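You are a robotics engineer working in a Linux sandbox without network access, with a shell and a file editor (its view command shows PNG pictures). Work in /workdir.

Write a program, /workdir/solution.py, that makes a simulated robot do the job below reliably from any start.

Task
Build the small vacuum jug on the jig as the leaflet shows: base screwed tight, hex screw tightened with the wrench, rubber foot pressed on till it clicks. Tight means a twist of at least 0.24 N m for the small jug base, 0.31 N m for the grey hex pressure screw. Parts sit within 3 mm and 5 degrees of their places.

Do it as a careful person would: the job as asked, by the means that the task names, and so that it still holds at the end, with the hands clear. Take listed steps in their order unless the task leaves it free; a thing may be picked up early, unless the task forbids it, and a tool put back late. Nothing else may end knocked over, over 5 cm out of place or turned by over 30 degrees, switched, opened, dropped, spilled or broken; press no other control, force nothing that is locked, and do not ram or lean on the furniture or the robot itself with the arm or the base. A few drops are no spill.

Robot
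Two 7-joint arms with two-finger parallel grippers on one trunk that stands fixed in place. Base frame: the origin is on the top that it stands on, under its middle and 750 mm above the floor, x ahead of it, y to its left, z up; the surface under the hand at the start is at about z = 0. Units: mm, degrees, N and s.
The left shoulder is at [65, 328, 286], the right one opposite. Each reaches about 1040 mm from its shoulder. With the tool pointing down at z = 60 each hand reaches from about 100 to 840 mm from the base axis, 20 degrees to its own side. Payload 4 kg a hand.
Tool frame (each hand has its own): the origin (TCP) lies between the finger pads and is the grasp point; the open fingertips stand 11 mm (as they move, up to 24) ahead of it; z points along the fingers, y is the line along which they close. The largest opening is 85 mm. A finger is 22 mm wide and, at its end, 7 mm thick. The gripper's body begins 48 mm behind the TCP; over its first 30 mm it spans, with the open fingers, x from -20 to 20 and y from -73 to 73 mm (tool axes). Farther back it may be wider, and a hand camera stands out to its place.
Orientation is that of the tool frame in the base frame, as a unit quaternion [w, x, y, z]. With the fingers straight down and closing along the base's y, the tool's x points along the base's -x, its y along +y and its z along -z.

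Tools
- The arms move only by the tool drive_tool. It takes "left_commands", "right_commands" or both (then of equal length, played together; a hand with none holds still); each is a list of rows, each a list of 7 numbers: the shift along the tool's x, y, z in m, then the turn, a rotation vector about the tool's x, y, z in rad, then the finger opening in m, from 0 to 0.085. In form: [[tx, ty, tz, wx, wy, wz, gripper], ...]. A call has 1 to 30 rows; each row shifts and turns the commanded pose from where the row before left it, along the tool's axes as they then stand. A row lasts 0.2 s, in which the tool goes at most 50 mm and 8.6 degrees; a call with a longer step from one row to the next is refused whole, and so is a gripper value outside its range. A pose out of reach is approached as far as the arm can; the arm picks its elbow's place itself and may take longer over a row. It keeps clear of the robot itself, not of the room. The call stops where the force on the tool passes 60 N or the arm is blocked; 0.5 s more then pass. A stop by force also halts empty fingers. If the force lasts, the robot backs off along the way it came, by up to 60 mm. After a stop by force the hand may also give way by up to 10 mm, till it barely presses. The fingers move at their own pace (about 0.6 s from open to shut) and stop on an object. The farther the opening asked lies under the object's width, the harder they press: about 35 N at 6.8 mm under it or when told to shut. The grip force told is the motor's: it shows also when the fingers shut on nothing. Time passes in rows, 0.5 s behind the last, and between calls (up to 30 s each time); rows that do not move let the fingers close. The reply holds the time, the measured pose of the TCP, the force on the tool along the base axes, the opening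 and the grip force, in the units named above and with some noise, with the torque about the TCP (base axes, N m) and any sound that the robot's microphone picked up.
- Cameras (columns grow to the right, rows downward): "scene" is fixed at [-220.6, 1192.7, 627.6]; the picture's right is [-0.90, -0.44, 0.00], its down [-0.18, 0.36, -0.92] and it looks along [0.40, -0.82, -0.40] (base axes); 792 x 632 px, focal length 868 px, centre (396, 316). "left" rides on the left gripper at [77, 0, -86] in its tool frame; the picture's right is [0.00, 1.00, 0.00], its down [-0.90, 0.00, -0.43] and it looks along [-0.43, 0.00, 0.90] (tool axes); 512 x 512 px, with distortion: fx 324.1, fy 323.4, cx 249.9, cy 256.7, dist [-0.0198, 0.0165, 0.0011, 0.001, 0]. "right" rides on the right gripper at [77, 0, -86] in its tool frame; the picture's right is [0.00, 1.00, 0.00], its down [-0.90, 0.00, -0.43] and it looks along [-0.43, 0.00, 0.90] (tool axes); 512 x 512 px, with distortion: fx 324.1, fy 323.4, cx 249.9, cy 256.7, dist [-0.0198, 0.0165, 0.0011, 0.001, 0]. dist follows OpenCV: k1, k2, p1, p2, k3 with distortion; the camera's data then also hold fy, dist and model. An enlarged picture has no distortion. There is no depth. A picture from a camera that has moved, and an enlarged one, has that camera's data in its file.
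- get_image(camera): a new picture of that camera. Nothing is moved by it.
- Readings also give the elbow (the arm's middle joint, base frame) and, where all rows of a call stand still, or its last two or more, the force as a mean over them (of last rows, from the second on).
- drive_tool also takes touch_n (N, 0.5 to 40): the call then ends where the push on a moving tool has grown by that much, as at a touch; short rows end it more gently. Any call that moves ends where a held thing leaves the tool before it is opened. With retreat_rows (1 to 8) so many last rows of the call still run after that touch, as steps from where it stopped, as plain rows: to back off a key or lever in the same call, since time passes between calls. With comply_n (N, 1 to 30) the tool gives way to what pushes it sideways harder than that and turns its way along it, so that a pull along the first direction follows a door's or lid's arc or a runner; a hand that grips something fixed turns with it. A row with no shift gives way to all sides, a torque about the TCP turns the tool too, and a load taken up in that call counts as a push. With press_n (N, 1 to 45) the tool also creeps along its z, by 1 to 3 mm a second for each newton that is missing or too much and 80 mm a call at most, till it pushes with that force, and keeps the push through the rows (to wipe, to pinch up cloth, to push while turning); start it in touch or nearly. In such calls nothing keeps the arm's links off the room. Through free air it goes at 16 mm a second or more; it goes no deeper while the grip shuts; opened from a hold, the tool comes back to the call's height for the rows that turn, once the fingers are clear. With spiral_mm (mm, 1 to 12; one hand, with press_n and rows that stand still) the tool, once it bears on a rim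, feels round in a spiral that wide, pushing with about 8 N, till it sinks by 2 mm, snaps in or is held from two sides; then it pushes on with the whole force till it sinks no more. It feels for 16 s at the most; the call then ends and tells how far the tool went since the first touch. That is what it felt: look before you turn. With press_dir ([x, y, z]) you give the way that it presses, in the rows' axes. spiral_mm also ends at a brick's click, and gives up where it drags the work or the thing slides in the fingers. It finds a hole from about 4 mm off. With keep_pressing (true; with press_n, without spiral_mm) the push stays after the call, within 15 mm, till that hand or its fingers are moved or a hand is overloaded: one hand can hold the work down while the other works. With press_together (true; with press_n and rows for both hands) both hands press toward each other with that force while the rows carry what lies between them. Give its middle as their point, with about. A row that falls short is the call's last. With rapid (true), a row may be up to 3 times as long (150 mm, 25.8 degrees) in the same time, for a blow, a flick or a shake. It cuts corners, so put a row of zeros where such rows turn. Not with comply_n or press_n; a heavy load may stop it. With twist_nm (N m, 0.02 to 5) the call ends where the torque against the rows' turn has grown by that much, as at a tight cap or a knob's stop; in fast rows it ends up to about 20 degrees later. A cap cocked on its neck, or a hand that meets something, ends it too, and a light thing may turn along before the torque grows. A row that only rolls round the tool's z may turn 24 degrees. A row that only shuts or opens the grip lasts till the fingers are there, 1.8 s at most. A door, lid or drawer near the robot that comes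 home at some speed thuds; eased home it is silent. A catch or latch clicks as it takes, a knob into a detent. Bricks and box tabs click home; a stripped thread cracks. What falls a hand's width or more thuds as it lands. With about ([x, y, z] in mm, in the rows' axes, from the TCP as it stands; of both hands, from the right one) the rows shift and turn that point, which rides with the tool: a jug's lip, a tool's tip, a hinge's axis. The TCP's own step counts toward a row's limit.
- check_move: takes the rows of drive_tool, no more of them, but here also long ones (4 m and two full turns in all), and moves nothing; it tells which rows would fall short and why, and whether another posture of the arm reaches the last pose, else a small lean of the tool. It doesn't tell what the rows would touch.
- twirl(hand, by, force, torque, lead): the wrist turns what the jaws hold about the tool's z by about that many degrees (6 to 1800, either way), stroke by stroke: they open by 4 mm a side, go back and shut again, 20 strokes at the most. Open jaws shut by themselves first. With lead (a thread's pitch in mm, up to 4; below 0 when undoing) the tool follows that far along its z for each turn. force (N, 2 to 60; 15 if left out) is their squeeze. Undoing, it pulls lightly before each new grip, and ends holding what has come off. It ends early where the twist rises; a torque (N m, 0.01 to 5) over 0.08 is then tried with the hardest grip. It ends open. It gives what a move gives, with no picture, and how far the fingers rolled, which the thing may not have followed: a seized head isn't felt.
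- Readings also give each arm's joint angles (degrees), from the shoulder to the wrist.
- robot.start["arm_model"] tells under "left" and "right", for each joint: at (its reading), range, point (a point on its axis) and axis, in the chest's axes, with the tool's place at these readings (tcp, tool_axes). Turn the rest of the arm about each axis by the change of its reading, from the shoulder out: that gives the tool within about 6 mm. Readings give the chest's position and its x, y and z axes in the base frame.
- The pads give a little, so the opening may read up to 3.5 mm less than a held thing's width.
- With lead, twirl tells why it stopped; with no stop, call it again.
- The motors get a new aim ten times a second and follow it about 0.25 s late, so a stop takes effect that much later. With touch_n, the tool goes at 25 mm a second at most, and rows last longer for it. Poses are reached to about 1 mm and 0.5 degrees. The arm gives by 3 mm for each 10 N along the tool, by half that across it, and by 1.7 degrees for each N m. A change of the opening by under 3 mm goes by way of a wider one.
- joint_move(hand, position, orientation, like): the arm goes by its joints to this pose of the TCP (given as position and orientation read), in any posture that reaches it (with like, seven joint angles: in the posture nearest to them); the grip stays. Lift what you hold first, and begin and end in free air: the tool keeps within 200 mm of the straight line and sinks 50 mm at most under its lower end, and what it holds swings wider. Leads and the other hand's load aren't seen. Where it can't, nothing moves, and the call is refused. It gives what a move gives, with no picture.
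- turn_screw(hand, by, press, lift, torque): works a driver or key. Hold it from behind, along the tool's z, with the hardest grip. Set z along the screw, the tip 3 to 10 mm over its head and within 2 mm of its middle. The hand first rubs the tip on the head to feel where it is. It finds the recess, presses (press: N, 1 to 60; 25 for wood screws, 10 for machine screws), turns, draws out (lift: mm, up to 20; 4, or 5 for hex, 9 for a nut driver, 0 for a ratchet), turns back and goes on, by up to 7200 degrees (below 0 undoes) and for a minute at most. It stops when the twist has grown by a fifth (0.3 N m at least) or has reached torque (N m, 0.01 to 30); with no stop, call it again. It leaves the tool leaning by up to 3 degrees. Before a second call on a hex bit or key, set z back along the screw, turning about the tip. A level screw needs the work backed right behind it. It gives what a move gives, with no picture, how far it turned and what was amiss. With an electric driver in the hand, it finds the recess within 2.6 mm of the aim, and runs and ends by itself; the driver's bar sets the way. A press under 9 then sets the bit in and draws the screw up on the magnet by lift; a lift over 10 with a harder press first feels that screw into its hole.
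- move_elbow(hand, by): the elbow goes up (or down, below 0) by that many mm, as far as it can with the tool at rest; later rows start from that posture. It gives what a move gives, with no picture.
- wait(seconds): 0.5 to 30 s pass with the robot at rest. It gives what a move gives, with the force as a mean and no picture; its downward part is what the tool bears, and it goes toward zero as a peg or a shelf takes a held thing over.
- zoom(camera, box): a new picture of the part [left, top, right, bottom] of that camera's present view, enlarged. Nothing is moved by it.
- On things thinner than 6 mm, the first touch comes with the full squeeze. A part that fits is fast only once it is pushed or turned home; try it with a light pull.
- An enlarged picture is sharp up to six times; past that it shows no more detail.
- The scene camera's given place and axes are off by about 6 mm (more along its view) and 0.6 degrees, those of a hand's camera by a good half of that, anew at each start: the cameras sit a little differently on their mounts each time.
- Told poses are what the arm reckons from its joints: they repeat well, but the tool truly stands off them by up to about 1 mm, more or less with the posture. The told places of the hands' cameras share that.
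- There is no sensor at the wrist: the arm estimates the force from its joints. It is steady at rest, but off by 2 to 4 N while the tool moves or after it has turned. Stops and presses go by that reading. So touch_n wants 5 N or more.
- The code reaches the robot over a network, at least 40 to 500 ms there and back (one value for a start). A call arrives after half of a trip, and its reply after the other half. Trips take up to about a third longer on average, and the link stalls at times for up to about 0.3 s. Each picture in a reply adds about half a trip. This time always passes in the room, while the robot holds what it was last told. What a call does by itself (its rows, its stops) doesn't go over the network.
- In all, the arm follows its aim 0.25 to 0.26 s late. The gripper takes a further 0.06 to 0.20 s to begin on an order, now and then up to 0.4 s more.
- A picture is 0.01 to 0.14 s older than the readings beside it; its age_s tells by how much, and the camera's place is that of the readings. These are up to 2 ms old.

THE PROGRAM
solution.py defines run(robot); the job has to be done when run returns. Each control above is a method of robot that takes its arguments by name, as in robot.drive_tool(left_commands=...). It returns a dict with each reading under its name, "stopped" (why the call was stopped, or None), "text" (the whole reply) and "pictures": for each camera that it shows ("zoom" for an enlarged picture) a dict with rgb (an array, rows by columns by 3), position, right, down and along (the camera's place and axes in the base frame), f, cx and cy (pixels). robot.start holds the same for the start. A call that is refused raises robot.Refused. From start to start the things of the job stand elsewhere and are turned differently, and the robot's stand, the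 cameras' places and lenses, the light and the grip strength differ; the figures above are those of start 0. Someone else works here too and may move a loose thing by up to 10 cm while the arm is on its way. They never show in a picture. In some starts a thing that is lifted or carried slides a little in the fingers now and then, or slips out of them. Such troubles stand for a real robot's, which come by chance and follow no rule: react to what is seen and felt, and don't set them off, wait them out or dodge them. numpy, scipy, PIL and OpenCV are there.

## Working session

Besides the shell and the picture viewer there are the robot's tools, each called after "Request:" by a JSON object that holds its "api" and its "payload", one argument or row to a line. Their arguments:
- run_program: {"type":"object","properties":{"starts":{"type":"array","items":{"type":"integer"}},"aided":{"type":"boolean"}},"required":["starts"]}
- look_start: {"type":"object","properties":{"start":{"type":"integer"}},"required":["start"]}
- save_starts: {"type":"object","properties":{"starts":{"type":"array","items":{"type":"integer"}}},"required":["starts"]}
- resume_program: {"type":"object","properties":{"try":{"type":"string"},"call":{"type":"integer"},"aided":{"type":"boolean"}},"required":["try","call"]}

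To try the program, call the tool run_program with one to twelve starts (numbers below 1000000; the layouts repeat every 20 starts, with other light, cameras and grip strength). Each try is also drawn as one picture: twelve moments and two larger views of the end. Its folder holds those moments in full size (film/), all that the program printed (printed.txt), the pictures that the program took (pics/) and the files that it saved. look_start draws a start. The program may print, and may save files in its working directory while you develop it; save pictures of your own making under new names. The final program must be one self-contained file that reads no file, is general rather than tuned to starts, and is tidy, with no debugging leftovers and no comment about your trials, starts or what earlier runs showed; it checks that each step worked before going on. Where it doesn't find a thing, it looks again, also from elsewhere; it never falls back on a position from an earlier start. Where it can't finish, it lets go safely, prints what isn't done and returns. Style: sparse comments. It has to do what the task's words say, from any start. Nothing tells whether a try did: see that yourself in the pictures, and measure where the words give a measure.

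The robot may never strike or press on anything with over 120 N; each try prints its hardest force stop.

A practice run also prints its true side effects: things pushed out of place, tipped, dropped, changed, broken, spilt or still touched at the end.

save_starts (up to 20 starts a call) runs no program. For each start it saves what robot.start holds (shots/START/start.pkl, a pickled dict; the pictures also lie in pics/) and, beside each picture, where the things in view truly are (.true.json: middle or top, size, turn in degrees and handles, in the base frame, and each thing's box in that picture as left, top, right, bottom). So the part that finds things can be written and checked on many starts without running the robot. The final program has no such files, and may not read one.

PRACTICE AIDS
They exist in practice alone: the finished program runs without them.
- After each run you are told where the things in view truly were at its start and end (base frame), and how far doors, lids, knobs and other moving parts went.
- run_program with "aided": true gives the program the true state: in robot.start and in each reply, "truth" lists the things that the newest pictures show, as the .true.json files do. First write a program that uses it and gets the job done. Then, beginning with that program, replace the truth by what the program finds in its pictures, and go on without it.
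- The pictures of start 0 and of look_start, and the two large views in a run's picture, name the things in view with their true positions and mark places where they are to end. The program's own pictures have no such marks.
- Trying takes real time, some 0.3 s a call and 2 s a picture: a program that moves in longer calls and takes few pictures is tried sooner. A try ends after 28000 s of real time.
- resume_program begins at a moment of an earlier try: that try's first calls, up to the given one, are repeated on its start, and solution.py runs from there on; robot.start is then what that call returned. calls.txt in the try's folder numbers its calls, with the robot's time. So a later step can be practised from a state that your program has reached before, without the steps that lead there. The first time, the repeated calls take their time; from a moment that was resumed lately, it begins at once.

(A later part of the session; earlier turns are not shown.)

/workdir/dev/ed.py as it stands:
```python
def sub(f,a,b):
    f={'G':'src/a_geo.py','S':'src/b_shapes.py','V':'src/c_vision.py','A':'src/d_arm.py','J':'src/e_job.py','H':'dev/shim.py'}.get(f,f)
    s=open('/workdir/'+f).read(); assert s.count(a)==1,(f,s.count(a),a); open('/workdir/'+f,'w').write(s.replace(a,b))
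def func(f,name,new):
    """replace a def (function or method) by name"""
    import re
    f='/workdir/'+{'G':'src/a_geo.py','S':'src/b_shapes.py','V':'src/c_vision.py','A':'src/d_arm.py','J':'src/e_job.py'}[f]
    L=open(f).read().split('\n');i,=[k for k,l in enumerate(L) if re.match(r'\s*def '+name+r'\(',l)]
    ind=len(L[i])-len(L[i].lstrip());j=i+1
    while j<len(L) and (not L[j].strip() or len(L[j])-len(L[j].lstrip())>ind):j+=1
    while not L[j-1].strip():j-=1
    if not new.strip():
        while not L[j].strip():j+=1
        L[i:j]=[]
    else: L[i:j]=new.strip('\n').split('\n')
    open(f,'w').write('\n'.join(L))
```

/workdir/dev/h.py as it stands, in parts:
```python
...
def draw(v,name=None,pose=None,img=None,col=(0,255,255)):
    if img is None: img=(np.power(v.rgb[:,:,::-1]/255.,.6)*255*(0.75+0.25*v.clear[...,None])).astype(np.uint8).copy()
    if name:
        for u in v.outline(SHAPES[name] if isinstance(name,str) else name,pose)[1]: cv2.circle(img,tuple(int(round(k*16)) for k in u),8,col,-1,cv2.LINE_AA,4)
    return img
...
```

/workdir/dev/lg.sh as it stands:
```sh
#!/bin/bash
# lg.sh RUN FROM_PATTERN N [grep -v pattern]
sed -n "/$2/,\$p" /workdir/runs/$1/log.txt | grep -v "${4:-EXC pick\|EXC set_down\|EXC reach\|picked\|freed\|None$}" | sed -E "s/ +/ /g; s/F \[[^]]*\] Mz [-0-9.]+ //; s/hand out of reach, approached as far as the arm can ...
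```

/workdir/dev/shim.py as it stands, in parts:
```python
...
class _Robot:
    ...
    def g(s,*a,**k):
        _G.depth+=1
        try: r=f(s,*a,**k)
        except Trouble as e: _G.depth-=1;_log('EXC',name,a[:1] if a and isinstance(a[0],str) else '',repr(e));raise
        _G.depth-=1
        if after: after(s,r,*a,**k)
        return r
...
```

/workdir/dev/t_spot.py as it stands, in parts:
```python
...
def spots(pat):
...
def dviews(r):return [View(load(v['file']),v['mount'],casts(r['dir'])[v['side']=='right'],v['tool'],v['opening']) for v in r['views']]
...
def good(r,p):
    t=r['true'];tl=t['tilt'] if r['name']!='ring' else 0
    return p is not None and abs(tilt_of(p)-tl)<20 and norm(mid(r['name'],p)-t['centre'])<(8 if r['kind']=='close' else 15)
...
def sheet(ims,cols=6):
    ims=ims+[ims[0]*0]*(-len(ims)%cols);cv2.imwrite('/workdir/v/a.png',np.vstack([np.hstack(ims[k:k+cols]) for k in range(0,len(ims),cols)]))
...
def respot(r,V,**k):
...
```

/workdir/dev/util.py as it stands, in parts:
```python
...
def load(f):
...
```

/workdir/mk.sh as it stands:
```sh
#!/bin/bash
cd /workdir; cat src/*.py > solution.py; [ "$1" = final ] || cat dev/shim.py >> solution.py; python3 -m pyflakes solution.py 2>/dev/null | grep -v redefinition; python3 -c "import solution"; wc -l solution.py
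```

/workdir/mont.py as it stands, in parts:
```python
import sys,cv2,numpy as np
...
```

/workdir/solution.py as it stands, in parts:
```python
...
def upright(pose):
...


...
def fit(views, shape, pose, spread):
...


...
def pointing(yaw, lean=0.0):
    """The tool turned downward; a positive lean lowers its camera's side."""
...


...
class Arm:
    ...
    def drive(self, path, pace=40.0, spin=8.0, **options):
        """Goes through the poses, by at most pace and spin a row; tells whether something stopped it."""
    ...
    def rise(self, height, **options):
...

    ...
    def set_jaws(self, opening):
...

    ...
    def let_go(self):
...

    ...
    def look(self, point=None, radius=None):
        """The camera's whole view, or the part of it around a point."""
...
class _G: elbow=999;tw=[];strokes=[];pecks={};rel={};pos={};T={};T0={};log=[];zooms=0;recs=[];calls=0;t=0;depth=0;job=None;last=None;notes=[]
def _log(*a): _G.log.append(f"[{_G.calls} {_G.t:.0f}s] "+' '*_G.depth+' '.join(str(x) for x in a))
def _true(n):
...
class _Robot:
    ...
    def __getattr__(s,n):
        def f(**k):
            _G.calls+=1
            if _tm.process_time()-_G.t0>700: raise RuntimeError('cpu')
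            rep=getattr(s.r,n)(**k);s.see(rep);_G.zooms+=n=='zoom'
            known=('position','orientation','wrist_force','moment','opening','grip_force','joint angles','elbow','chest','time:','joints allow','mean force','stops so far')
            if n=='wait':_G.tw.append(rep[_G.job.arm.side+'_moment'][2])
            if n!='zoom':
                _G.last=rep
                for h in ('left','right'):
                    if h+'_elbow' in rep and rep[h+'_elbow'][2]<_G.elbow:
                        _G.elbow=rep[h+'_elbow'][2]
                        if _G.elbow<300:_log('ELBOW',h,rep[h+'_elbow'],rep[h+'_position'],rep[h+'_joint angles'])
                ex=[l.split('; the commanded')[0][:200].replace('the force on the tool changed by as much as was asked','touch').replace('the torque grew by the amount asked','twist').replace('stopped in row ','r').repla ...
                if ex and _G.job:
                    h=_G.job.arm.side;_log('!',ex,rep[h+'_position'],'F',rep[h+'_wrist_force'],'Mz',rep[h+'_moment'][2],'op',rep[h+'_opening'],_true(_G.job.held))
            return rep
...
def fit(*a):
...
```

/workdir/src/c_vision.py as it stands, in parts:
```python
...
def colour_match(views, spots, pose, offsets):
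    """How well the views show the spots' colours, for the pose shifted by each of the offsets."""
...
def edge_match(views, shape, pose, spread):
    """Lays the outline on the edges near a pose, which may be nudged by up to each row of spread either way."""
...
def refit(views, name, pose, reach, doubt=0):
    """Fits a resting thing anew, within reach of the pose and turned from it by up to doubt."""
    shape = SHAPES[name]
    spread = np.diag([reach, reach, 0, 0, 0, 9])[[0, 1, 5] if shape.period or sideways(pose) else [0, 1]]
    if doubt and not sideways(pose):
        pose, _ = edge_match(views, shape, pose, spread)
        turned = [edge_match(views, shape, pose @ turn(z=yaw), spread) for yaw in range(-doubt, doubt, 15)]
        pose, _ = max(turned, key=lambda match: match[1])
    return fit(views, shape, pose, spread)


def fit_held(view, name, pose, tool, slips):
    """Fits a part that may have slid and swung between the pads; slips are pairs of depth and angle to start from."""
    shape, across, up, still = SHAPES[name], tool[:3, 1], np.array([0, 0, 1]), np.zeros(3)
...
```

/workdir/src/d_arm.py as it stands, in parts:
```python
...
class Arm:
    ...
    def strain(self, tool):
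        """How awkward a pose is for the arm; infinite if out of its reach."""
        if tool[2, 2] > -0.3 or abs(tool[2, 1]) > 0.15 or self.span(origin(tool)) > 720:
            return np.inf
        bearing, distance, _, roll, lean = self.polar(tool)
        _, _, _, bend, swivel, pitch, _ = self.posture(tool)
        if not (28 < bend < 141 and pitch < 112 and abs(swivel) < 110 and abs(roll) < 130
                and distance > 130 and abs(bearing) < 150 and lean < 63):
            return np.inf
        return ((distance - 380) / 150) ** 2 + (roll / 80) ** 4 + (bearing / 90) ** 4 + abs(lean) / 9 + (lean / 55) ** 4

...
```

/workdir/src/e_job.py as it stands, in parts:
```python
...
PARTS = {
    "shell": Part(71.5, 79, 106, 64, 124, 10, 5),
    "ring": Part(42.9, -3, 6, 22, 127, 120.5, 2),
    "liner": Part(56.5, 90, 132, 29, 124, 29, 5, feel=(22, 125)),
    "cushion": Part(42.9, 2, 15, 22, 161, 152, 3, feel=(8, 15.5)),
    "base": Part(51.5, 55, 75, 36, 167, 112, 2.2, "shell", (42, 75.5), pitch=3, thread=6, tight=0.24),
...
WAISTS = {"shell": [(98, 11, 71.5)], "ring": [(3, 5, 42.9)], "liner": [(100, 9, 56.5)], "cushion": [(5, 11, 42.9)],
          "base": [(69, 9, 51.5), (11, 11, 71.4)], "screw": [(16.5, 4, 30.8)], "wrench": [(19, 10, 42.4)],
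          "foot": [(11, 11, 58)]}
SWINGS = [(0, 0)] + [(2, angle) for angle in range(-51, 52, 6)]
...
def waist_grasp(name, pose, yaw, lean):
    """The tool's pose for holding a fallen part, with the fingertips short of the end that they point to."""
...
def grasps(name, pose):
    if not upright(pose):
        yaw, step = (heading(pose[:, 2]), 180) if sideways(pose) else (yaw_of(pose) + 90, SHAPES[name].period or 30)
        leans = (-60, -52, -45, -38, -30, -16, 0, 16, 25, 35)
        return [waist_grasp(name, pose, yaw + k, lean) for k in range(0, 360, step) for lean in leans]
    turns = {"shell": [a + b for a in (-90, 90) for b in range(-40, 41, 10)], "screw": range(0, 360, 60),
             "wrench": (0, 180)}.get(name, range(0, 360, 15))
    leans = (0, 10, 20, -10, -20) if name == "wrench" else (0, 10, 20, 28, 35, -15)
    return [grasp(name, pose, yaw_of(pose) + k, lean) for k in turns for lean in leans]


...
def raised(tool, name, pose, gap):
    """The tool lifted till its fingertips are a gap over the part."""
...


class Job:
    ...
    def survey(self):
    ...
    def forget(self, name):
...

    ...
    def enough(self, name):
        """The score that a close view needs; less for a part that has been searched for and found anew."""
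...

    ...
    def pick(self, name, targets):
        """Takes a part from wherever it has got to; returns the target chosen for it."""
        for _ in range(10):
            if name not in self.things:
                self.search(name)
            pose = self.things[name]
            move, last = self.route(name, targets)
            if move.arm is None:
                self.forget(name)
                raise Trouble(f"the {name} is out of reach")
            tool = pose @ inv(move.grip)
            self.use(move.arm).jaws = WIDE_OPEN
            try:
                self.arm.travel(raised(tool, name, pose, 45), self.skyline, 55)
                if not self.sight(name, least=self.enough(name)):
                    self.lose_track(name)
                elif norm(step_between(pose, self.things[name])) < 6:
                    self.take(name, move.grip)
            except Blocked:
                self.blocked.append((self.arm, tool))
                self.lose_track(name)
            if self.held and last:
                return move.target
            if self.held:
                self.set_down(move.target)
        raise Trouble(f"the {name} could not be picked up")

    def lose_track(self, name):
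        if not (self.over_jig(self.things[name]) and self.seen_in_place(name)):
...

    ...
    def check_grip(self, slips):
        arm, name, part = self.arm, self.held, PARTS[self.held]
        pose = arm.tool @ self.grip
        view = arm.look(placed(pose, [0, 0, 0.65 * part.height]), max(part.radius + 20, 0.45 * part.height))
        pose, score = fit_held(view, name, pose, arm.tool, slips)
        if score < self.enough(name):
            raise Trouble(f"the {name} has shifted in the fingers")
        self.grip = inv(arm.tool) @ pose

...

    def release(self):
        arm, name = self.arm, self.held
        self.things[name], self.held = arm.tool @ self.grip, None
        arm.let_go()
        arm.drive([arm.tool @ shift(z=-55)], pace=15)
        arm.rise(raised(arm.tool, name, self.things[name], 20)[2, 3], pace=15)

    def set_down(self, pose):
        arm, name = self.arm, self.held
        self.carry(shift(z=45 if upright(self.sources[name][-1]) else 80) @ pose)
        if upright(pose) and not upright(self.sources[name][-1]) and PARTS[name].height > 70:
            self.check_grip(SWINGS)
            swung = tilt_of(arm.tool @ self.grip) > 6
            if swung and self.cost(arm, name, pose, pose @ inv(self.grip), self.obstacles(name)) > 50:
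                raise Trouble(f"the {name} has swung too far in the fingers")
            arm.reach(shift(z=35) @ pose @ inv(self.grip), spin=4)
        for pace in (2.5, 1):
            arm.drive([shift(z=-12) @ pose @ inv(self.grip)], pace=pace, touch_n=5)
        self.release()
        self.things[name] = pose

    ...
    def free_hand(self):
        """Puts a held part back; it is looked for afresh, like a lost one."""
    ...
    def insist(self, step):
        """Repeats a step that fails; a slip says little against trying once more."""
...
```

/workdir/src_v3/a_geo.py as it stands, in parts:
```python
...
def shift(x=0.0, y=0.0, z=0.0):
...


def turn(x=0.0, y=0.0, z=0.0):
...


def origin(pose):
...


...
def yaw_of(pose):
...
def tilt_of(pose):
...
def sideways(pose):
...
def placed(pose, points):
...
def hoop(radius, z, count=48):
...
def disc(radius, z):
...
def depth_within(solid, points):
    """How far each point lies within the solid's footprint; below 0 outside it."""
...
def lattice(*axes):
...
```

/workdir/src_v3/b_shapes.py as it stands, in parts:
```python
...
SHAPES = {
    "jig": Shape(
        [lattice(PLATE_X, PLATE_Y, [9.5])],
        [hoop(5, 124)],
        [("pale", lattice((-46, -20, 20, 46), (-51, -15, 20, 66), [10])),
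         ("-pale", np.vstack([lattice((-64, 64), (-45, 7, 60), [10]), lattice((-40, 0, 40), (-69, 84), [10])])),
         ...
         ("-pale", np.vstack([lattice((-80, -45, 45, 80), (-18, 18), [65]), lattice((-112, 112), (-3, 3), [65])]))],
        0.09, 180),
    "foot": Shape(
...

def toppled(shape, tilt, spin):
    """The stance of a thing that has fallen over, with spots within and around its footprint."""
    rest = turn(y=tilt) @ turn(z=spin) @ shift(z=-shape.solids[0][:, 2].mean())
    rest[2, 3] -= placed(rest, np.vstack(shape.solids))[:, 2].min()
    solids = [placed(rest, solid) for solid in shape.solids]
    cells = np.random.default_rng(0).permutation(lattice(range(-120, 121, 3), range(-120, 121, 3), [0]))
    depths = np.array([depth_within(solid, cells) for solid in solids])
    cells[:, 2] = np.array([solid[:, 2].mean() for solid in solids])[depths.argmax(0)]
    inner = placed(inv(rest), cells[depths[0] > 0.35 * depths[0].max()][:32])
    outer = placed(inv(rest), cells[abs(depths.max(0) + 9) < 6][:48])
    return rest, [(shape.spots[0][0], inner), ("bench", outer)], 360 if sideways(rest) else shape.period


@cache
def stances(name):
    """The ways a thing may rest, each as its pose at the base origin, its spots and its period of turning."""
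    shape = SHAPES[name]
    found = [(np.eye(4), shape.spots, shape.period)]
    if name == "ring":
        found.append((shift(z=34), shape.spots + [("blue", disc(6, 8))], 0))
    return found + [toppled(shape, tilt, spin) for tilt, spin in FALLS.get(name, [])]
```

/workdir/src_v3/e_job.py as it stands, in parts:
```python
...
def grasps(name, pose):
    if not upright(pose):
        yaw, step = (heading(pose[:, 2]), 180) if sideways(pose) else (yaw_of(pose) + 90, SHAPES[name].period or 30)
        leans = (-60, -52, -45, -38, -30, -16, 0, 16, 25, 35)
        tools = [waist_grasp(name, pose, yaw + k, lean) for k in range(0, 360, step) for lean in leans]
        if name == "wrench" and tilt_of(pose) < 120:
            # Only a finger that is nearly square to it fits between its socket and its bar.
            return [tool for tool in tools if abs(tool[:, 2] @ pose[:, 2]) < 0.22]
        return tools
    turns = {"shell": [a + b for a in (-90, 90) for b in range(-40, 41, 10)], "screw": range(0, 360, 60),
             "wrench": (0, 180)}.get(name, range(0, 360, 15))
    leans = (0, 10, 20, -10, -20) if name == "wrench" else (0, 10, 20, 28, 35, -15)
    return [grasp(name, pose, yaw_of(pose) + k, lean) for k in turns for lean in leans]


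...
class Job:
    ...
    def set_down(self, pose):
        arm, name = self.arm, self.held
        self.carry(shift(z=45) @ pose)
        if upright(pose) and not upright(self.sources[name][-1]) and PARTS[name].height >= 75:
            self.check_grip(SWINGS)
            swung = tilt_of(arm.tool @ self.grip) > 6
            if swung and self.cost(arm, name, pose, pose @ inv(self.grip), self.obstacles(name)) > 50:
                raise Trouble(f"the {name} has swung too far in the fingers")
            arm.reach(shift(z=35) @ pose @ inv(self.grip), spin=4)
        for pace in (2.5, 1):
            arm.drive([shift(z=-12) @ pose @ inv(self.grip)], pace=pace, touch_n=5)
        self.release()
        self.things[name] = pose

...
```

```bash
cd /workdir && cat dev/h.py dev/t_spot.py dev/t_spot2.py | cut -c1-260
```

```text
import os;os.environ["OPENBLAS_NUM_THREADS"]="1";import cv2;cv2.setNumThreads(1)
import sys,glob,time,os;sys.path.insert(0,'/workdir/dev');sys.path.insert(0,'/workdir')
from util import load,truths,SH
from mont import mont
import json,pickle
exec(''.join(open(f).read() for f in sorted(glob.glob('/workdir/src/*.py'))))
np.set_printoptions(suppress=True,precision=2,linewidth=170)
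CAM=shift(77,0,-86);CAM[:3,:3]=np.array([[0,1,0],[-.9025,0,-.4307],[-.4307,0,.9025]]).T
def view(f,mount=np.zeros(6),opening=85,cast=np.zeros(3)):
    p=load(f);T=shift(*p['position']);T[:3,:3]=np.c_[p['right'],p['down'],p['along']]
    return View(p,mount,cast,T@inv(CAM),opening)
def draw(v,name=None,pose=None,img=None,col=(0,255,255)):
    if img is None: img=(np.power(v.rgb[:,:,::-1]/255.,.6)*255*(0.75+0.25*v.clear[...,None])).astype(np.uint8).copy()
    if name:
        for u in v.outline(SHAPES[name] if isinstance(name,str) else name,pose)[1]: cv2.circle(img,tuple(int(round(k*16)) for k in u),8,col,-1,cv2.LINE_AA,4)
    return img
def tpose(n,t):
    if n=='liner' and t[3]: return shift(t[0],t[1])@turn(z=-86)@stances('liner')[1][0]
    return shift(t[0],t[1],34 if n=='ring' else 0)@turn(z=t[2]+(90 if n=='shell' else 0))
@cache
def casts(d):
    M=np.array(json.load(open(d+'/mounts.json')));fs=sorted(glob.glob(d+'/pics/*zoom.png'),key=lambda f:int(os.path.basename(f).split('_')[0]))
    return [colour_cast([view(f,M[a]) for f in fs[12-4*a:16-4*a]],tpose('jig',truths(d)['jig'])) for a in (0,1)]
def survey(d):
    M=np.array(json.load(open(d+'/mounts.json')))
    return [view(f,M[i//4],85,casts(d)[i//4]) for i,f in enumerate(sorted(glob.glob(d+'/pics/*zoom.png'),key=lambda f:int(os.path.basename(f).split('_')[0]))[:8])]
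def recs(d):
    fs=sorted(glob.glob(d+'/pics/*zoom.png'),key=lambda f:int(os.path.basename(f).split('_')[0]));R=pickle.load(open(d+'/recs.pkl','rb'))
    for r in R:r['file']=fs[r['zoom']];r['dir']=d
    return R
def rview(r): return View(load(r['file']),r['mount'],casts(r['dir'])[r['side']=='right'],r['tool'],r['opening'])
def rdraw(r,pose=None):
    v=rview(r);im=draw(v,r['name'],r['after'][0] if pose is None else pose);cv2.putText(im,f"{r['dir'].split('start')[-1]} {r['kind']} {r['zoom']} {r['after'][1]:.2f}",(40,24),0,.8,(255,255,255),2);return im
exec(open('/workdir/dev/h.py').read())
def spots(pat):
    out=[]
    for d in sorted(glob.glob(f'/workdir/runs/{pat}/spots.pkl')):
        dd=os.path.dirname(d);fs=sorted(glob.glob(dd+'/pics/*zoom.png'),key=lambda f:int(os.path.basename(f).split('_')[0]))
        for i,r in enumerate(pickle.load(open(d,'rb'))):
            r['id']=dd.split('/')[-1].replace('_start','/')+f'#{i}';r['dir']=dd
            if max(v['zoom'] for v in r['views'])>=len(fs):continue
            for v in r['views']:v['file']=fs[v['zoom']]
            r['kind']='survey' if not r['a'] else 'close' if r['a'][1]<100 else 'local' if r['a'][1]<1000 else 'global'
            out.append(r)
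    return out
def dviews(r):return [View(load(v['file']),v['mount'],casts(r['dir'])[v['side']=='right'],v['tool'],v['opening']) for v in r['views']]
def mid(n,p):return placed(p,[0,11*(n=='shell'),PARTS[n].height/2])
def good(r,p):
    t=r['true'];tl=t['tilt'] if r['name']!='ring' else 0
    return p is not None and abs(tilt_of(p)-tl)<20 and norm(mid(r['name'],p)-t['centre'])<(8 if r['kind']=='close' else 15)
def crop(r,V,p=None,txt=''):
    c=np.array(r['true']['centre'],float)
    best=max(V,key=lambda v:-norm(v.project(c)-[256,200])-1000*(1-v.sample(v.clear,v.project(c)[None,None])[0,0]))
    u=best.project(c);h=best.focal*(max(r['true']['size'])*.6+20)/placed(best.inward,c)[2]
    im=draw(best);M=np.array([[128/h,0,128-u[0]*128/h],[0,128/h,128-u[1]*128/h]]);im=cv2.warpAffine(im,M,(256,256),flags=cv2.INTER_CUBIC)
    if p is not None:
        for q in best.outline(SHAPES[r['name']],p)[1]:cv2.circle(im,tuple(int(k*16) for k in M@np.r_[q,1]),10,(0,255,255),-1,cv2.LINE_AA,4)
    cv2.putText(im,r['id'][1:]+' '+txt,(4,18),0,.55,(0,255,255),1);return im
def sheet(ims,cols=6):
    ims=ims+[ims[0]*0]*(-len(ims)%cols);cv2.imwrite('/workdir/v/a.png',np.vstack([np.hstack(ims[k:k+cols]) for k in range(0,len(ims),cols)]))
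_cd=candidates;CAND=[]
def candidates(*a):
    c=list(_cd(*a));CAND.extend(c);CAND.sort(key=lambda p:-p[0]);return c
def respot(r,V,**k):
    CAND.clear();j=Job.__new__(Job);j.things=dict(r['things']);j.clutter=r['clutter'];j.doubts=defaultdict(list)
    j.spot(r['name'],V,*r['a'],**{**r['k'],**k});return j.things.get(r['name'])
def uniq(S):
    seen=set()
    for r in S:
        if not r['true'] or r['name']=='jig':continue
        key=(r['dir'],r['name'],r['kind'],*np.round(np.array(r['true']['centre'])/15))
        if key not in seen and r['true']['centre'][2]>0:seen.add(key);yield r
exec(open('/workdir/dev/t_spot.py').read())
S=spots(sys.argv[1]);ims=[];st=defaultdict(list)
S=[r for r in S if r['kind'] in sys.argv[2] and r['true'] and (len(sys.argv)<4 or r['name'] in sys.argv[3])]
for r in S:
    if r['kind']=='local':r['a']=(r['a'][0],340)
    r['in']=not r['a'] or norm((np.array(r['true']['centre'])-r['a'][0])[:2])<r['a'][1]
for r in uniq([r for r in S if r['in']]):
    V=dviews(r);n=r['name'];t0=time.time();p=respot(r,V);c=np.array(r['true']['centre']);tr=[int(100*s) for s,q in CAND if good(r,q)][:1]
    st[n].append(f"{(tr+[0])[0]}/{([int(100*s) for s,q in CAND if not good(r,q)]+[0])[0]}");st['time'].append(f'{time.time()-t0:.0f}')
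    if CAND and good(r,CAND[0][1]) and CAND[0][0]>.7*SHAPES[n].least:continue
    print(r['id'],r['kind'],n,'t',r['true']['tilt'],c,'|',*[f"{int(100*s)}:t{tilt_of(q):.0f}d{norm(mid(n,q)-c):.0f}" for s,q in CAND[:4]],'| true',tr,flush=True)
    G=[q for s,q in CAND if norm(mid(n,q)-c)<30];ims.append(crop(r,V,G[0] if G else None,r['kind']))
seen=set()
for r in S:
    key=(r['dir'],r['name'],*np.round(np.array(r['a'][0][:2])/40)) if r['a'] else 0
    if r['kind']=='close' and norm((np.array(r['true']['centre'])-r['a'][0])[:2])>70 and key not in seen:
        seen.add(key);respot(r,dviews(r));st['false '+r['name']].append(str(int(100*CAND[0][0])) if CAND else '0')
for k,v in st.items():print(k,*v)
if ims:sheet(ims)
```

```bash
cd /workdir && cat > /tmp/t1.py <<'E'
exec(open('/workdir/dev/t_spot.py').read())
S=spots('029_start10');ims=[]
for k in (22,23):
    r=S[k];V=dviews(r);p=respot(r,V)
    for s,q in CAND[:3]:
        st=[x for x in stances('wrench') if abs(tilt_of(x[0])-tilt_of(q))<3][0]
        print(k,round(s,3),origin(q),round(yaw_of(q)),round(tilt_of(q)),'col',[round(colour_match([v],st[1],q,np.zeros((1,3)))[0],2) for v in V],'edge',[round(refit([v],'wrench',q,1)[1],2) for v in V])
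    ims+=[cv2.resize(draw(v,'wrench',CAND[0][1]),(400,400),interpolation=cv2.INTER_AREA) for v in V]
sheet(ims,3)
E
python3 /tmp/t1.py; dev/lg.sh 029_start10 'spot wrench 340' 22 'EXC\|plan\|picked\|freed\|touch\|took\|sight\|inhand' | tail -12 | cut -c1-160
```

```text
22 0.044 [ 293.4  -295.58   23.66] 53 95 col [np.float64(0.38), np.float64(0.43), np.float64(0.46)] edge [0.15, 0.17, 0.12]
22 0.041 [ 293.41 -295.72   23.66] 54 95 col [np.float64(0.37), np.float64(0.42), np.float64(0.46)] edge [0.15, 0.16, 0.11]
22 0.041 [ 293.21 -295.69   23.66] 53 95 col [np.float64(0.36), np.float64(0.43), np.float64(0.43)] edge [0.16, 0.17, 0.12]
23 0.103 [ 497.86 -171.56   63.29] -90 150 col [np.float64(0.44), np.float64(0.52), np.float64(0.51)] edge [0.24, 0.16, 0.14]
23 0.099 [ 497.8  -169.06   63.29] -90 150 col [np.float64(0.42), np.float64(0.5), np.float64(0.51)] edge [0.24, 0.16, 0.15]
23 0.097 [ 497.82 -168.34   63.29] -90 150 col [np.float64(0.42), np.float64(0.5), np.float64(0.49)] edge [0.24, 0.15, 0.16]
[126 305s] spot wrench 35 None ['4t95', '4t95', '4t95', '4t95'] Twre[261, -275, 21] y-125 t93 z-15 # 13
[132 320s] spot wrench 35 None ['5t95', '4t150', '4t150', '4t150'] Twre[261, -275, 21] y-125 t93 z-15 # 14
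[166 396s] spot wrench inf [ 292 -294 23] y56 t95 ['12t95', '12t95', '12t95', '12t95'] Twre[261, -275, 21] y-125 t93 z-15 # 15
[174 423s] spot wrench 35 [324 277 63] y-89 t150 ['6t150', '6t150', '6t150', '6t150'] Twre[261, -275, 21] y-125 t93 z-15 # 16
[184 455s] spot wrench 340 [444 223 63] y89 t150 ['6t150', '6t150', '6t150', '5t150'] Twre[261, -275, 21] y-125 t93 z-15 # 17
[190 469s] spot wrench 35 None ['5t150', '5t150', '5t150', '5t150'] Twre[261, -275, 21] y-125 t93 z-15 # 18
[197 484s] spot wrench 35 None ['5t150', '5t150', '4t150', '4t150'] Twre[261, -275, 21] y-125 t93 z-15 # 19
[204 499s] spot wrench 35 None ['6t150', '6t150', '6t150', '6t150'] Twre[261, -275, 21] y-125 t93 z-15 # 20
[238 572s] spot wrench inf [ 292 -293 23] y56 t95 ['12t95', '12t95', '12t95', '8t150'] Twre[261, -275, 21] y-125 t93 z-15 # 21
[245 598s] spot wrench 35 None ['4t95', '4t95', '4t95', '4t150'] Twre[261, -275, 21] y-125 t93 z-15 # 22
[252 616s] spot wrench 35 [ 497 -171 63] y-89 t150 ['10t150', '10t150', '10t150', '10t150'] Twre[261, -275, 21] y-125 t93 z-15 # 23
[269 669s] spot wrench 340 [ 290 -295 23] y53 t95 ['13t95', '13t95', '9t150', '9t150'] Twre[261, -275, 21] y-125 t93 z-15 # 24
```

View /workdir/v/a.png

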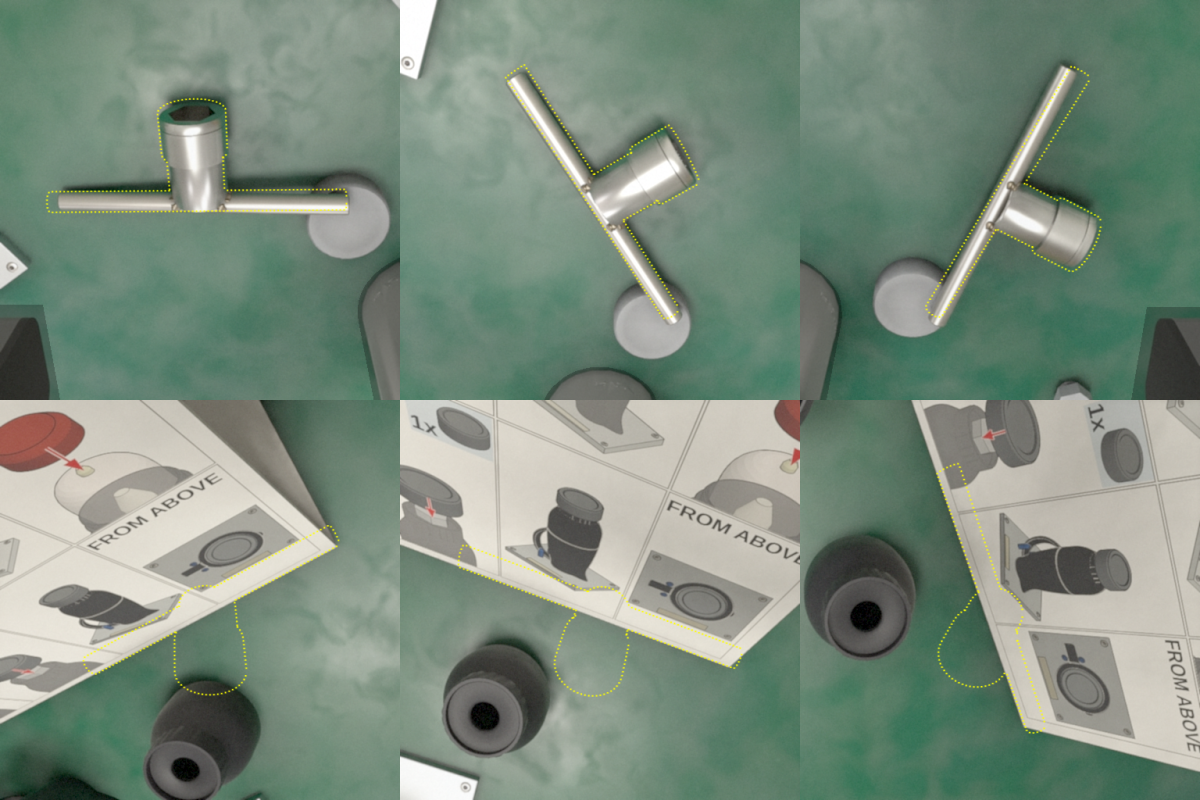

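```bash
cd /workdir && (timeout 280 python3 dev/t_spot2.py '02[5-9]*' close wrench > /tmp/before.txt 2>&1 &) ; sleep 3; python3 - <<'E'
import sys;sys.path.insert(0,'dev')
from ed import *
sub('J','''"screw": [(16.5, 4, 30.8)], "wrench": [(19, 10, 42.4)],
          "foot": [(11, 11, 58)]}''','''"screw": [(16.5, 4, 30.8)],
          "wrench": [(42.7, 6, 36.2), (16, 10, 42.4)], "foot": [(11, 11, 58)]}''')
sub('J','''        return [waist_grasp(name, pose, yaw + k, lean) for k in range(0, 360, step) for lean in leans]
''','''        tools = [waist_grasp(name, pose, yaw + k, lean) for k in range(0, 360, step) for lean in leans]
        if name == "wrench" and tilt_of(pose) < 120:
            # A finger fits between its socket and its bar only if it slants little.
            return [tool for tool in tools if abs(tool[:, 2] @ pose[:, 2]) < 0.51]
        return tools
''')
func('S','toppled','''
def toppled(shape, tilt, spin):
    """The stance of a thing that has fallen over, with spots within and around its footprint."""
    rest = turn(y=tilt) @ turn(z=spin) @ shift(z=-shape.solids[0][:, 2].mean())
    rest[2, 3] -= placed(rest, np.vstack(shape.solids))[:, 2].min()
    solids = [placed(rest, solid) for solid in shape.solids]
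    cells = np.random.default_rng(0).permutation(lattice(range(-120, 121, 3), range(-120, 121, 3), [0]))
    depths = np.array([depth_within(solid, cells) for solid in solids])
    cells[:, 2] = np.array([solid[:, 2].mean() for solid in solids])[depths.argmax(0)]
    cells = placed(inv(rest), cells)
    spots = [(shape.spots[0][0], cells[depths[0] > 0.35 * depths[0].max()][:32]),
             ("bench", cells[abs(depths.max(0) + 9) < 6][:48])]
    if depths[0].max() < depths.max():
        spots.append(("-bench", cells[depths.max(0) > 0.5 * depths.max()][:16]))
    return rest, spots, 360 if sideways(rest) else shape.period
''')
sub('V','''        pose, _ = max(turned, key=lambda match: match[1])
''','''        pose, _ = max(turned, key=lambda match: match[1])
    if name == "wrench" and sideways(pose):
        # One end of its bar may rest on something.
        pose, _ = edge_match(views, shape, pose, spread)
        spread = np.vstack([spread * 0.7, np.r_[0, 0, 0, 7 * pose[:3, 2]]])
''')
sub('A','abs(tool[2, 1]) > 0.15','abs(tool[2, 1]) > 0.2')
E
timeout 280 python3 dev/t_spot2.py '02[5-9]*' close wrench; sleep 5; cat /tmp/before.txt
```

```text
025/6#66 close wrench t 150 [ 242. -338.   32.] | 3:t150d2 3:t150d2 3:t150d2 3:t150d2 | true [3]
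025/6#66 close wrench t 150 [ 242. -338.   32.] | 4:t150d1 3:t150d24 2:t150d24 2:t150d2 | true [4]
029/10#12 close wrench t 93 [ 261. -275.   21.] | 4:t95d4 4:t95d4 4:t95d13 3:t150d15 | true [4]
wrench 17/6 17/9 11/4 12/9 12/8 16/7 4/3 14/6 19/8 23/9 17/8 7/6 16/10 9/5 16/5 16/6 10/7 15/5 10/5 9/4 15/9 19/12 16/10 9/5 10/6 7/6 12/4 14/8 15/5 4/4 20/13 14/10 19/15 21/13 23/10 9/4 13/8 13/7 14/10 13/9 19/7 16/7 15/6 20/9 22/7
time 3 2 3 3 3 3 3 3 3 3 3 3 3 3 3 3 3 3 3 3 3 3 3 3 3 3 4 3 3 2 3 3 3 3 3 3 3 4 4 3 4 3 3 3 6
false wrench 10 8 10 7 5 0 5 7 6 6 2 7 6 6 6 0 0 5 4 4 7 5 0 2 9 5 6 4 9 5 5 7 11 11 9 11 11 6 5 4 10 9 10 2 1 5 11
```

```bash
cd /workdir && (timeout 560 python3 dev/t_spot2.py '02[89]*' close wrench > /tmp/a2.txt 2>&1 &) ; timeout 560 python3 dev/t_spot2.py '02[5-7]*' close wrench; wait; sleep 100; cat /tmp/a2.txt
```

```text
025/6#66 close wrench t 150 [ 242. -338.   32.] | 3:t150d2 3:t150d2 3:t150d2 3:t150d2 | true [3]
wrench 17/6 17/9 11/2 13/4 12/4 16/6 3/1 13/3 19/8 23/9 18/8 12/5 17/6 17/5 16/5 16/6 9/6 15/5 7/1 15/6 15/5
time 5 5 5 4 4 5 6 5 5 5 6 6 5 4 6 5 6 5 4 4 3
false wrench 5 3 5 6 4 0 5 6 5 2 2 5 5 4 4 0 0 5 4 4 5 4 0 2 6 5 5 5 4 5
wrench 20/8 19/7 18/6 6/1 16/7 9/1 11/3 15/5 9/3 20/13 18/10 22/12 22/9 23/10 7/1 13/5 16/7 13/5 14/5 19/7 16/6 15/6 20/8 22/7
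time 5 5 4 5 3 3 5 5 4 5 5 5 4 7 7 4 4 5 4 4 5 5 4 4
false wrench 3 4 4 3 2 4 4 5 4 5 5 3 5 2 2 5 5
```

```bash
cd /workdir && cat > /tmp/t2.py <<'E'
exec(open('/workdir/dev/t_spot.py').read())
S=[r for r in spots(sys.argv[1]) if r['kind']=='close' and r['true'] and r['name']=='wrench'];seen=set();out=[]
for r in S:
    key=(r['dir'],*np.round(np.array(r['a'][0][:2])/40))
    if key in seen: continue
    seen.add(key);V=dviews(r);respot(r,V)
    if CAND: out.append((r,list(CAND[:6])))
pickle.dump(out,open(sys.argv[2],'wb'))
E
(timeout 560 python3 /tmp/t2.py '02[89]*' /tmp/w1.pkl &) ; timeout 560 python3 /tmp/t2.py '02[5-7]*' /tmp/w0.pkl; sleep 20; cat > /tmp/t3.py <<'E'
exec(open('/workdir/dev/t_spot.py').read())
W=pickle.load(open('/tmp/w0.pkl','rb'))+pickle.load(open('/tmp/w1.pkl','rb'))
T=sorted([(c[0][0],i) for i,(r,c) in enumerate(W) if good(r,c[0][1])])[:8]
F=sorted([(c[0][0],i) for i,(r,c) in enumerate(W) if not good(r,c[0][1])])[-7:]
ims=[]
for s,i in T+F:
    r,c=W[i];V=dviews(r);q=c[0][1];st=[x for x in stances('wrench') if abs(tilt_of(x[0])-tilt_of(q))<9][0]
    print(r['id'],good(r,q),round(s,3),round(tilt_of(q)),'col',[float(round(colour_match(V,[g],q,np.zeros((1,3)))[0],2)) for g in st[1]],'edge',round(refit(V,'wrench',q,1)[1],2))
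    ims.append(cv2.resize(draw(V[1],'wrench',q),(280,280),interpolation=cv2.INTER_AREA))
sheet(ims,5)
E
python3 /tmp/t3.py
```

```text
025/6#66 True 0.037 150 col [0.46, 0.72, 0.69] edge 0.11
028/38#20 True 0.068 150 col [0.61, 0.8, 0.56] edge 0.2
029/18#12 True 0.078 150 col [0.69, 0.83, 0.67] edge 0.15
027/48#10 True 0.08 150 col [0.63, 0.86, 0.66] edge 0.17
029/10#12 True 0.099 95 col [0.82, 0.78, 0.88] edge 0.14
028/63#10 True 0.1 150 col [0.64, 0.86, 0.67] edge 0.2
027/46#10 True 0.1 95 col [0.79, 0.86, 0.88] edge 0.13
029/10#14 True 0.108 95 col [0.81, 0.78, 0.88] edge 0.15
025/3#87 False 0.058 150 col [0.67, 0.6, 0.88] edge 0.13
025/6#94 False 0.058 150 col [0.67, 0.53, 0.88] edge 0.14
029/10#54 False 0.059 150 col [0.67, 0.55, 0.88] edge 0.14
025/6#58 False 0.059 150 col [0.67, 0.51, 0.88] edge 0.15
027/57#16 False 0.06 150 col [0.83, 0.35, 0.88] edge 0.17
025/3#81 False 0.062 150 col [0.67, 0.51, 0.88] edge 0.16
025/3#93 False 0.063 150 col [0.67, 0.52, 0.88] edge 0.16
```

View /workdir/v/a.png

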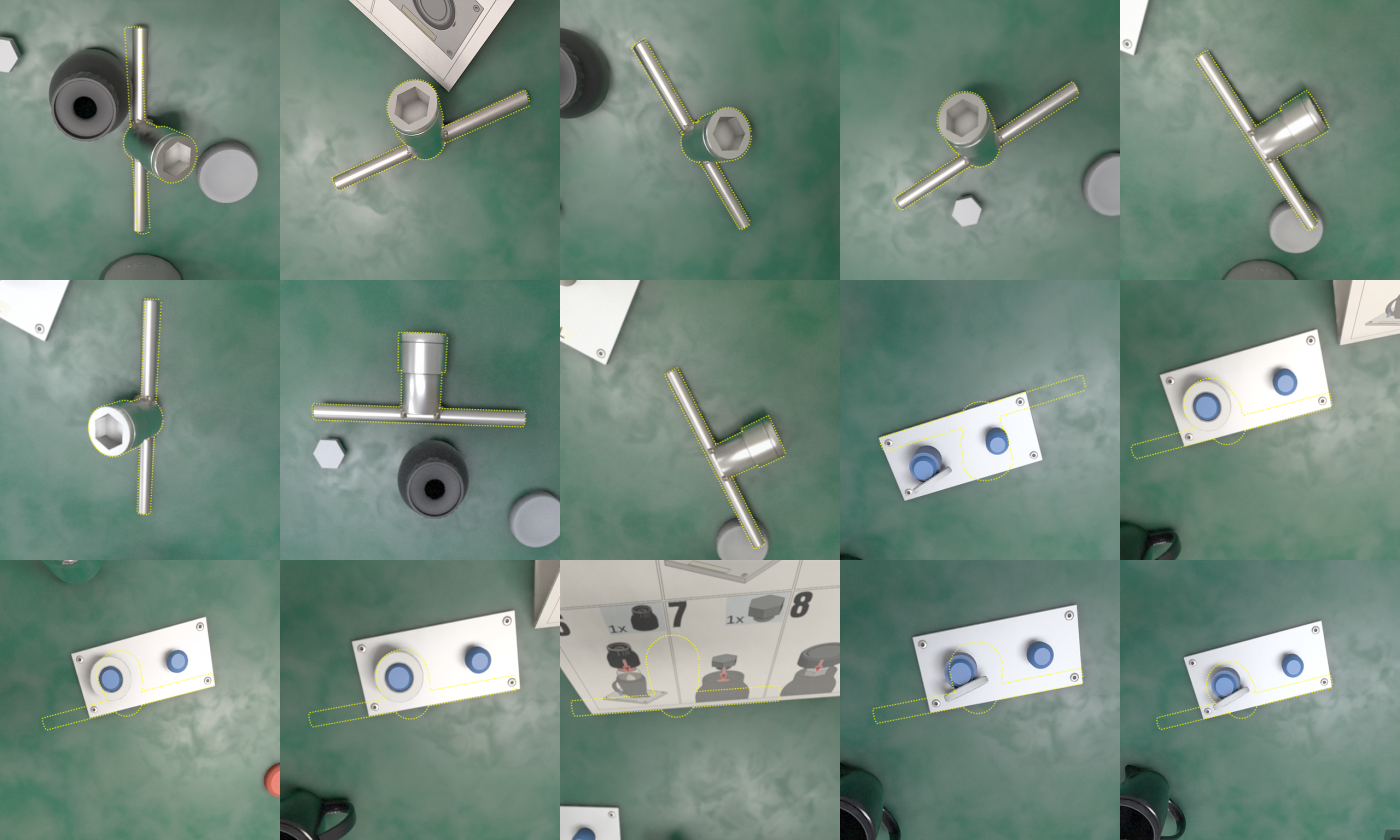

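```bash
cd /workdir && python3 - <<'E'
import sys;sys.path.insert(0,'dev')
from ed import *
func('S','toppled','''
def toppled(name, tilt, spin):
    """The stance of a thing that has fallen over, with spots within and around its footprint."""
    shape = SHAPES[name]
    rest = turn(y=tilt) @ turn(z=spin) @ shift(z=-shape.solids[0][:, 2].mean())
    rest[2, 3] -= placed(rest, np.vstack(shape.solids))[:, 2].min()
    solids = [placed(rest, solid) for solid in shape.solids]
    cells = np.random.default_rng(0).permutation(lattice(range(-120, 121, 3), range(-120, 121, 3), [0]))
    depths = np.array([depth_within(solid, cells) for solid in solids])
    cells[:, 2] = np.array([solid[:, 2].mean() for solid in solids])[depths.argmax(0)]
    inner = placed(inv(rest), cells[depths[0] > 0.35 * depths[0].max()][:32])
    outer = placed(inv(rest), cells[abs(depths.max(0) + 9) < 6][:48])
    around = [("bench", outer)]
    if name == "wrench":
        around = [("bench", outer[side * outer[:, 2] > side * 62]) for side in (-1, 1)] + [("-bench", disc(8, 7))]
    return rest, [(shape.spots[0][0], inner), *around], 360 if sideways(rest) else shape.period
''')
sub('S','toppled(shape, tilt, spin) for','toppled(name, tilt, spin) for')
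sub('S','''        0.09, 180),''','''        0.09, 180, under=(hoop(20, 0), hoop(16, 0, 6))),''')
sub('V','if name == "wrench" and sideways(pose):','if name == "wrench" and 60 < tilt_of(pose) < 120:')
E
cat > /tmp/t3.py <<'E'
exec(open('/workdir/dev/t_spot.py').read())
W=pickle.load(open('/tmp/w0.pkl','rb'))+pickle.load(open('/tmp/w1.pkl','rb'))
print([[len(g[1]) for g in s[1]] for s in stances('wrench')])
T=sorted([(c[0][0],i) for i,(r,c) in enumerate(W) if good(r,c[0][1])])[:16]
F=sorted([(c[0][0],i) for i,(r,c) in enumerate(W) if not good(r,c[0][1])])[-24::2]
for G in (T,F):
  o=[]
  for s,i in G:
    r,c=W[i];V=dviews(r);respot(r,V);o.append(f"{100*s:.0f}>{100*CAND[0][0]:.0f}t{tilt_of(CAND[0][1]):.0f}{'' if good(r,CAND[0][1]) else 'x'}" if CAND else '0')
  print(*o)
E
python3 /tmp/t3.py
```

```text
[[14, 12], [32, 33, 15, 18], [32, 36, 12, 18]]
4>5t150 7>15t150 8>14t150 8>15t150 10>8t95 10>15t150 10>10t95 11>8t95 11>8t95 11>13t150 12>19t150 13>11t95 13>11t95 13>19t150 14>11t95 14>12t95
5>2t150x 5>2t150x 5>3t150x 5>3t0x 5>3t0x 5>3t150x 5>4t150x 5>3t150x 5>3t95x 6>4t0x 6>4t0x 6>4t0x
```

```bash
cd /workdir && python3 - <<'E'
import sys;sys.path.insert(0,'dev')
from ed import *
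sub('J','''                if not self.sight(name, least=self.enough(name)):
                    self.lose_track(name)
''','''                if not self.still_there(name):
                    self.lose_track(name)
''')
func('J','enough','''
    def still_there(self, name):
        """A part found by a search needs a lower score; if it lies, a poor view does not replace the search's fit."""
        if name not in self.last_seen:
            return self.sight(name)
        if not sideways(self.things[name]):
            return self.sight(name, least=0.12)
        return self.measure(name) > 0.08
''')
func('J','sight','''
    def measure(self, name, reach=6, doubt=0, least=0.17):
        """Fits a thing from close by and returns the score; a fit that scores enough is kept."""
        part, pose = PARTS[name], self.things[name]
        view = self.arm.look(placed(pose, [0, 0, 0.65 * part.height]), max(part.radius, 0.5 * part.height) + 15)
        pose, score = refit([view], name, pose, reach, doubt)
        if score > least:
            self.things[name] = pose
        return score

    def sight(self, name, reach=6, doubt=0, least=0.17):
        return self.measure(name, reach, doubt, least) > least
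''')
sub('J','if score < self.enough(name):','if score < (0.12 if name in self.last_seen else 0.17):')
func('J','release','''
    def release(self):
        arm, name = self.arm, self.held
        self.things[name], self.held = arm.tool @ self.grip, None
        arm.let_go()
        if name == "wrench" and tilt_of(arm.tool) < 130:
            # Its bar may rest on the slanting fingers.
            arm.drive([shift(z=-5) @ arm.tool], pace=5)
        arm.drive([arm.tool @ shift(z=-50)], pace=15)
        arm.rise(raised(arm.tool, name, self.things[name], 20)[2, 3], pace=15)
''')
sub('J','''            if self.held:
                self.set_down(move.target)
''','''            if self.held:
                self.set_down(move.target)
                if not upright(move.target):
                    self.forget(name)
''')
sub('J','PARTS[name].height > 70','PARTS[name].height >= 75')
E
sed -n '/def set_down/,/^$/p' src/e_job.py; ./mk.sh; cat > dev/e_drop3.py <<'E'

def _run(robot):
    job=Job(robot);job.survey();rng=np.random.default_rng(int(job.arms[0].mount[0]*1e6)%9999);n='wrench'
    for k in range(N):
        _G.notes=[];_log('=====',n)
        try:
            job.pick(n,dict.fromkeys(job.arms,[job.things[n]]))
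            arm=job.arm;arm.rise(arm.tool[2,3]+rng.uniform(20,60))
            arm.drive([arm.tool@turn(x=rng.choice([-34,34]))])
            arm.load_width=None;arm.set_jaws(85);arm.drive([arm.tool@shift(z=-80)]);arm.drive([shift(*origin(arm.tool))@pointing(yaw_of(arm.tool))]);job.free_hand()
            job.insist(job.return_wrench)
            t=_G.T[n]
            print('OK' if t['tilt']%180<3 else 'BAD',[x.replace(' '+n,'') for x in _G.notes[1:]])
        except (Trouble,robot.Refused) as e:
            print(n,'X',e,_true(n));job.free_hand();break
    _G.notes=[]
E
cat dev/e_drop3.py >> solution.py; echo "N=2" >> solution.py; sed -i 's/_G.t0>700/_G.t0>260/' solution.py
```

```text
    def set_down(self, pose):
        arm, name = self.arm, self.held
        self.carry(shift(z=45 if upright(self.sources[name][-1]) else 80) @ pose)
        if upright(pose) and not upright(self.sources[name][-1]) and PARTS[name].height >= 75:
            self.check_grip(SWINGS)
            swung = tilt_of(arm.tool @ self.grip) > 6
            if swung and self.cost(arm, name, pose, pose @ inv(self.grip), self.obstacles(name)) > 50:
                raise Trouble(f"the {name} has swung too far in the fingers")
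            arm.reach(shift(z=35) @ pose @ inv(self.grip), spin=4)
        for pace in (2.5, 1):
            arm.drive([shift(z=-12) @ pose @ inv(self.grip)], pace=pace, touch_n=5)
        self.release()
        self.things[name] = pose

1440 solution.py
```

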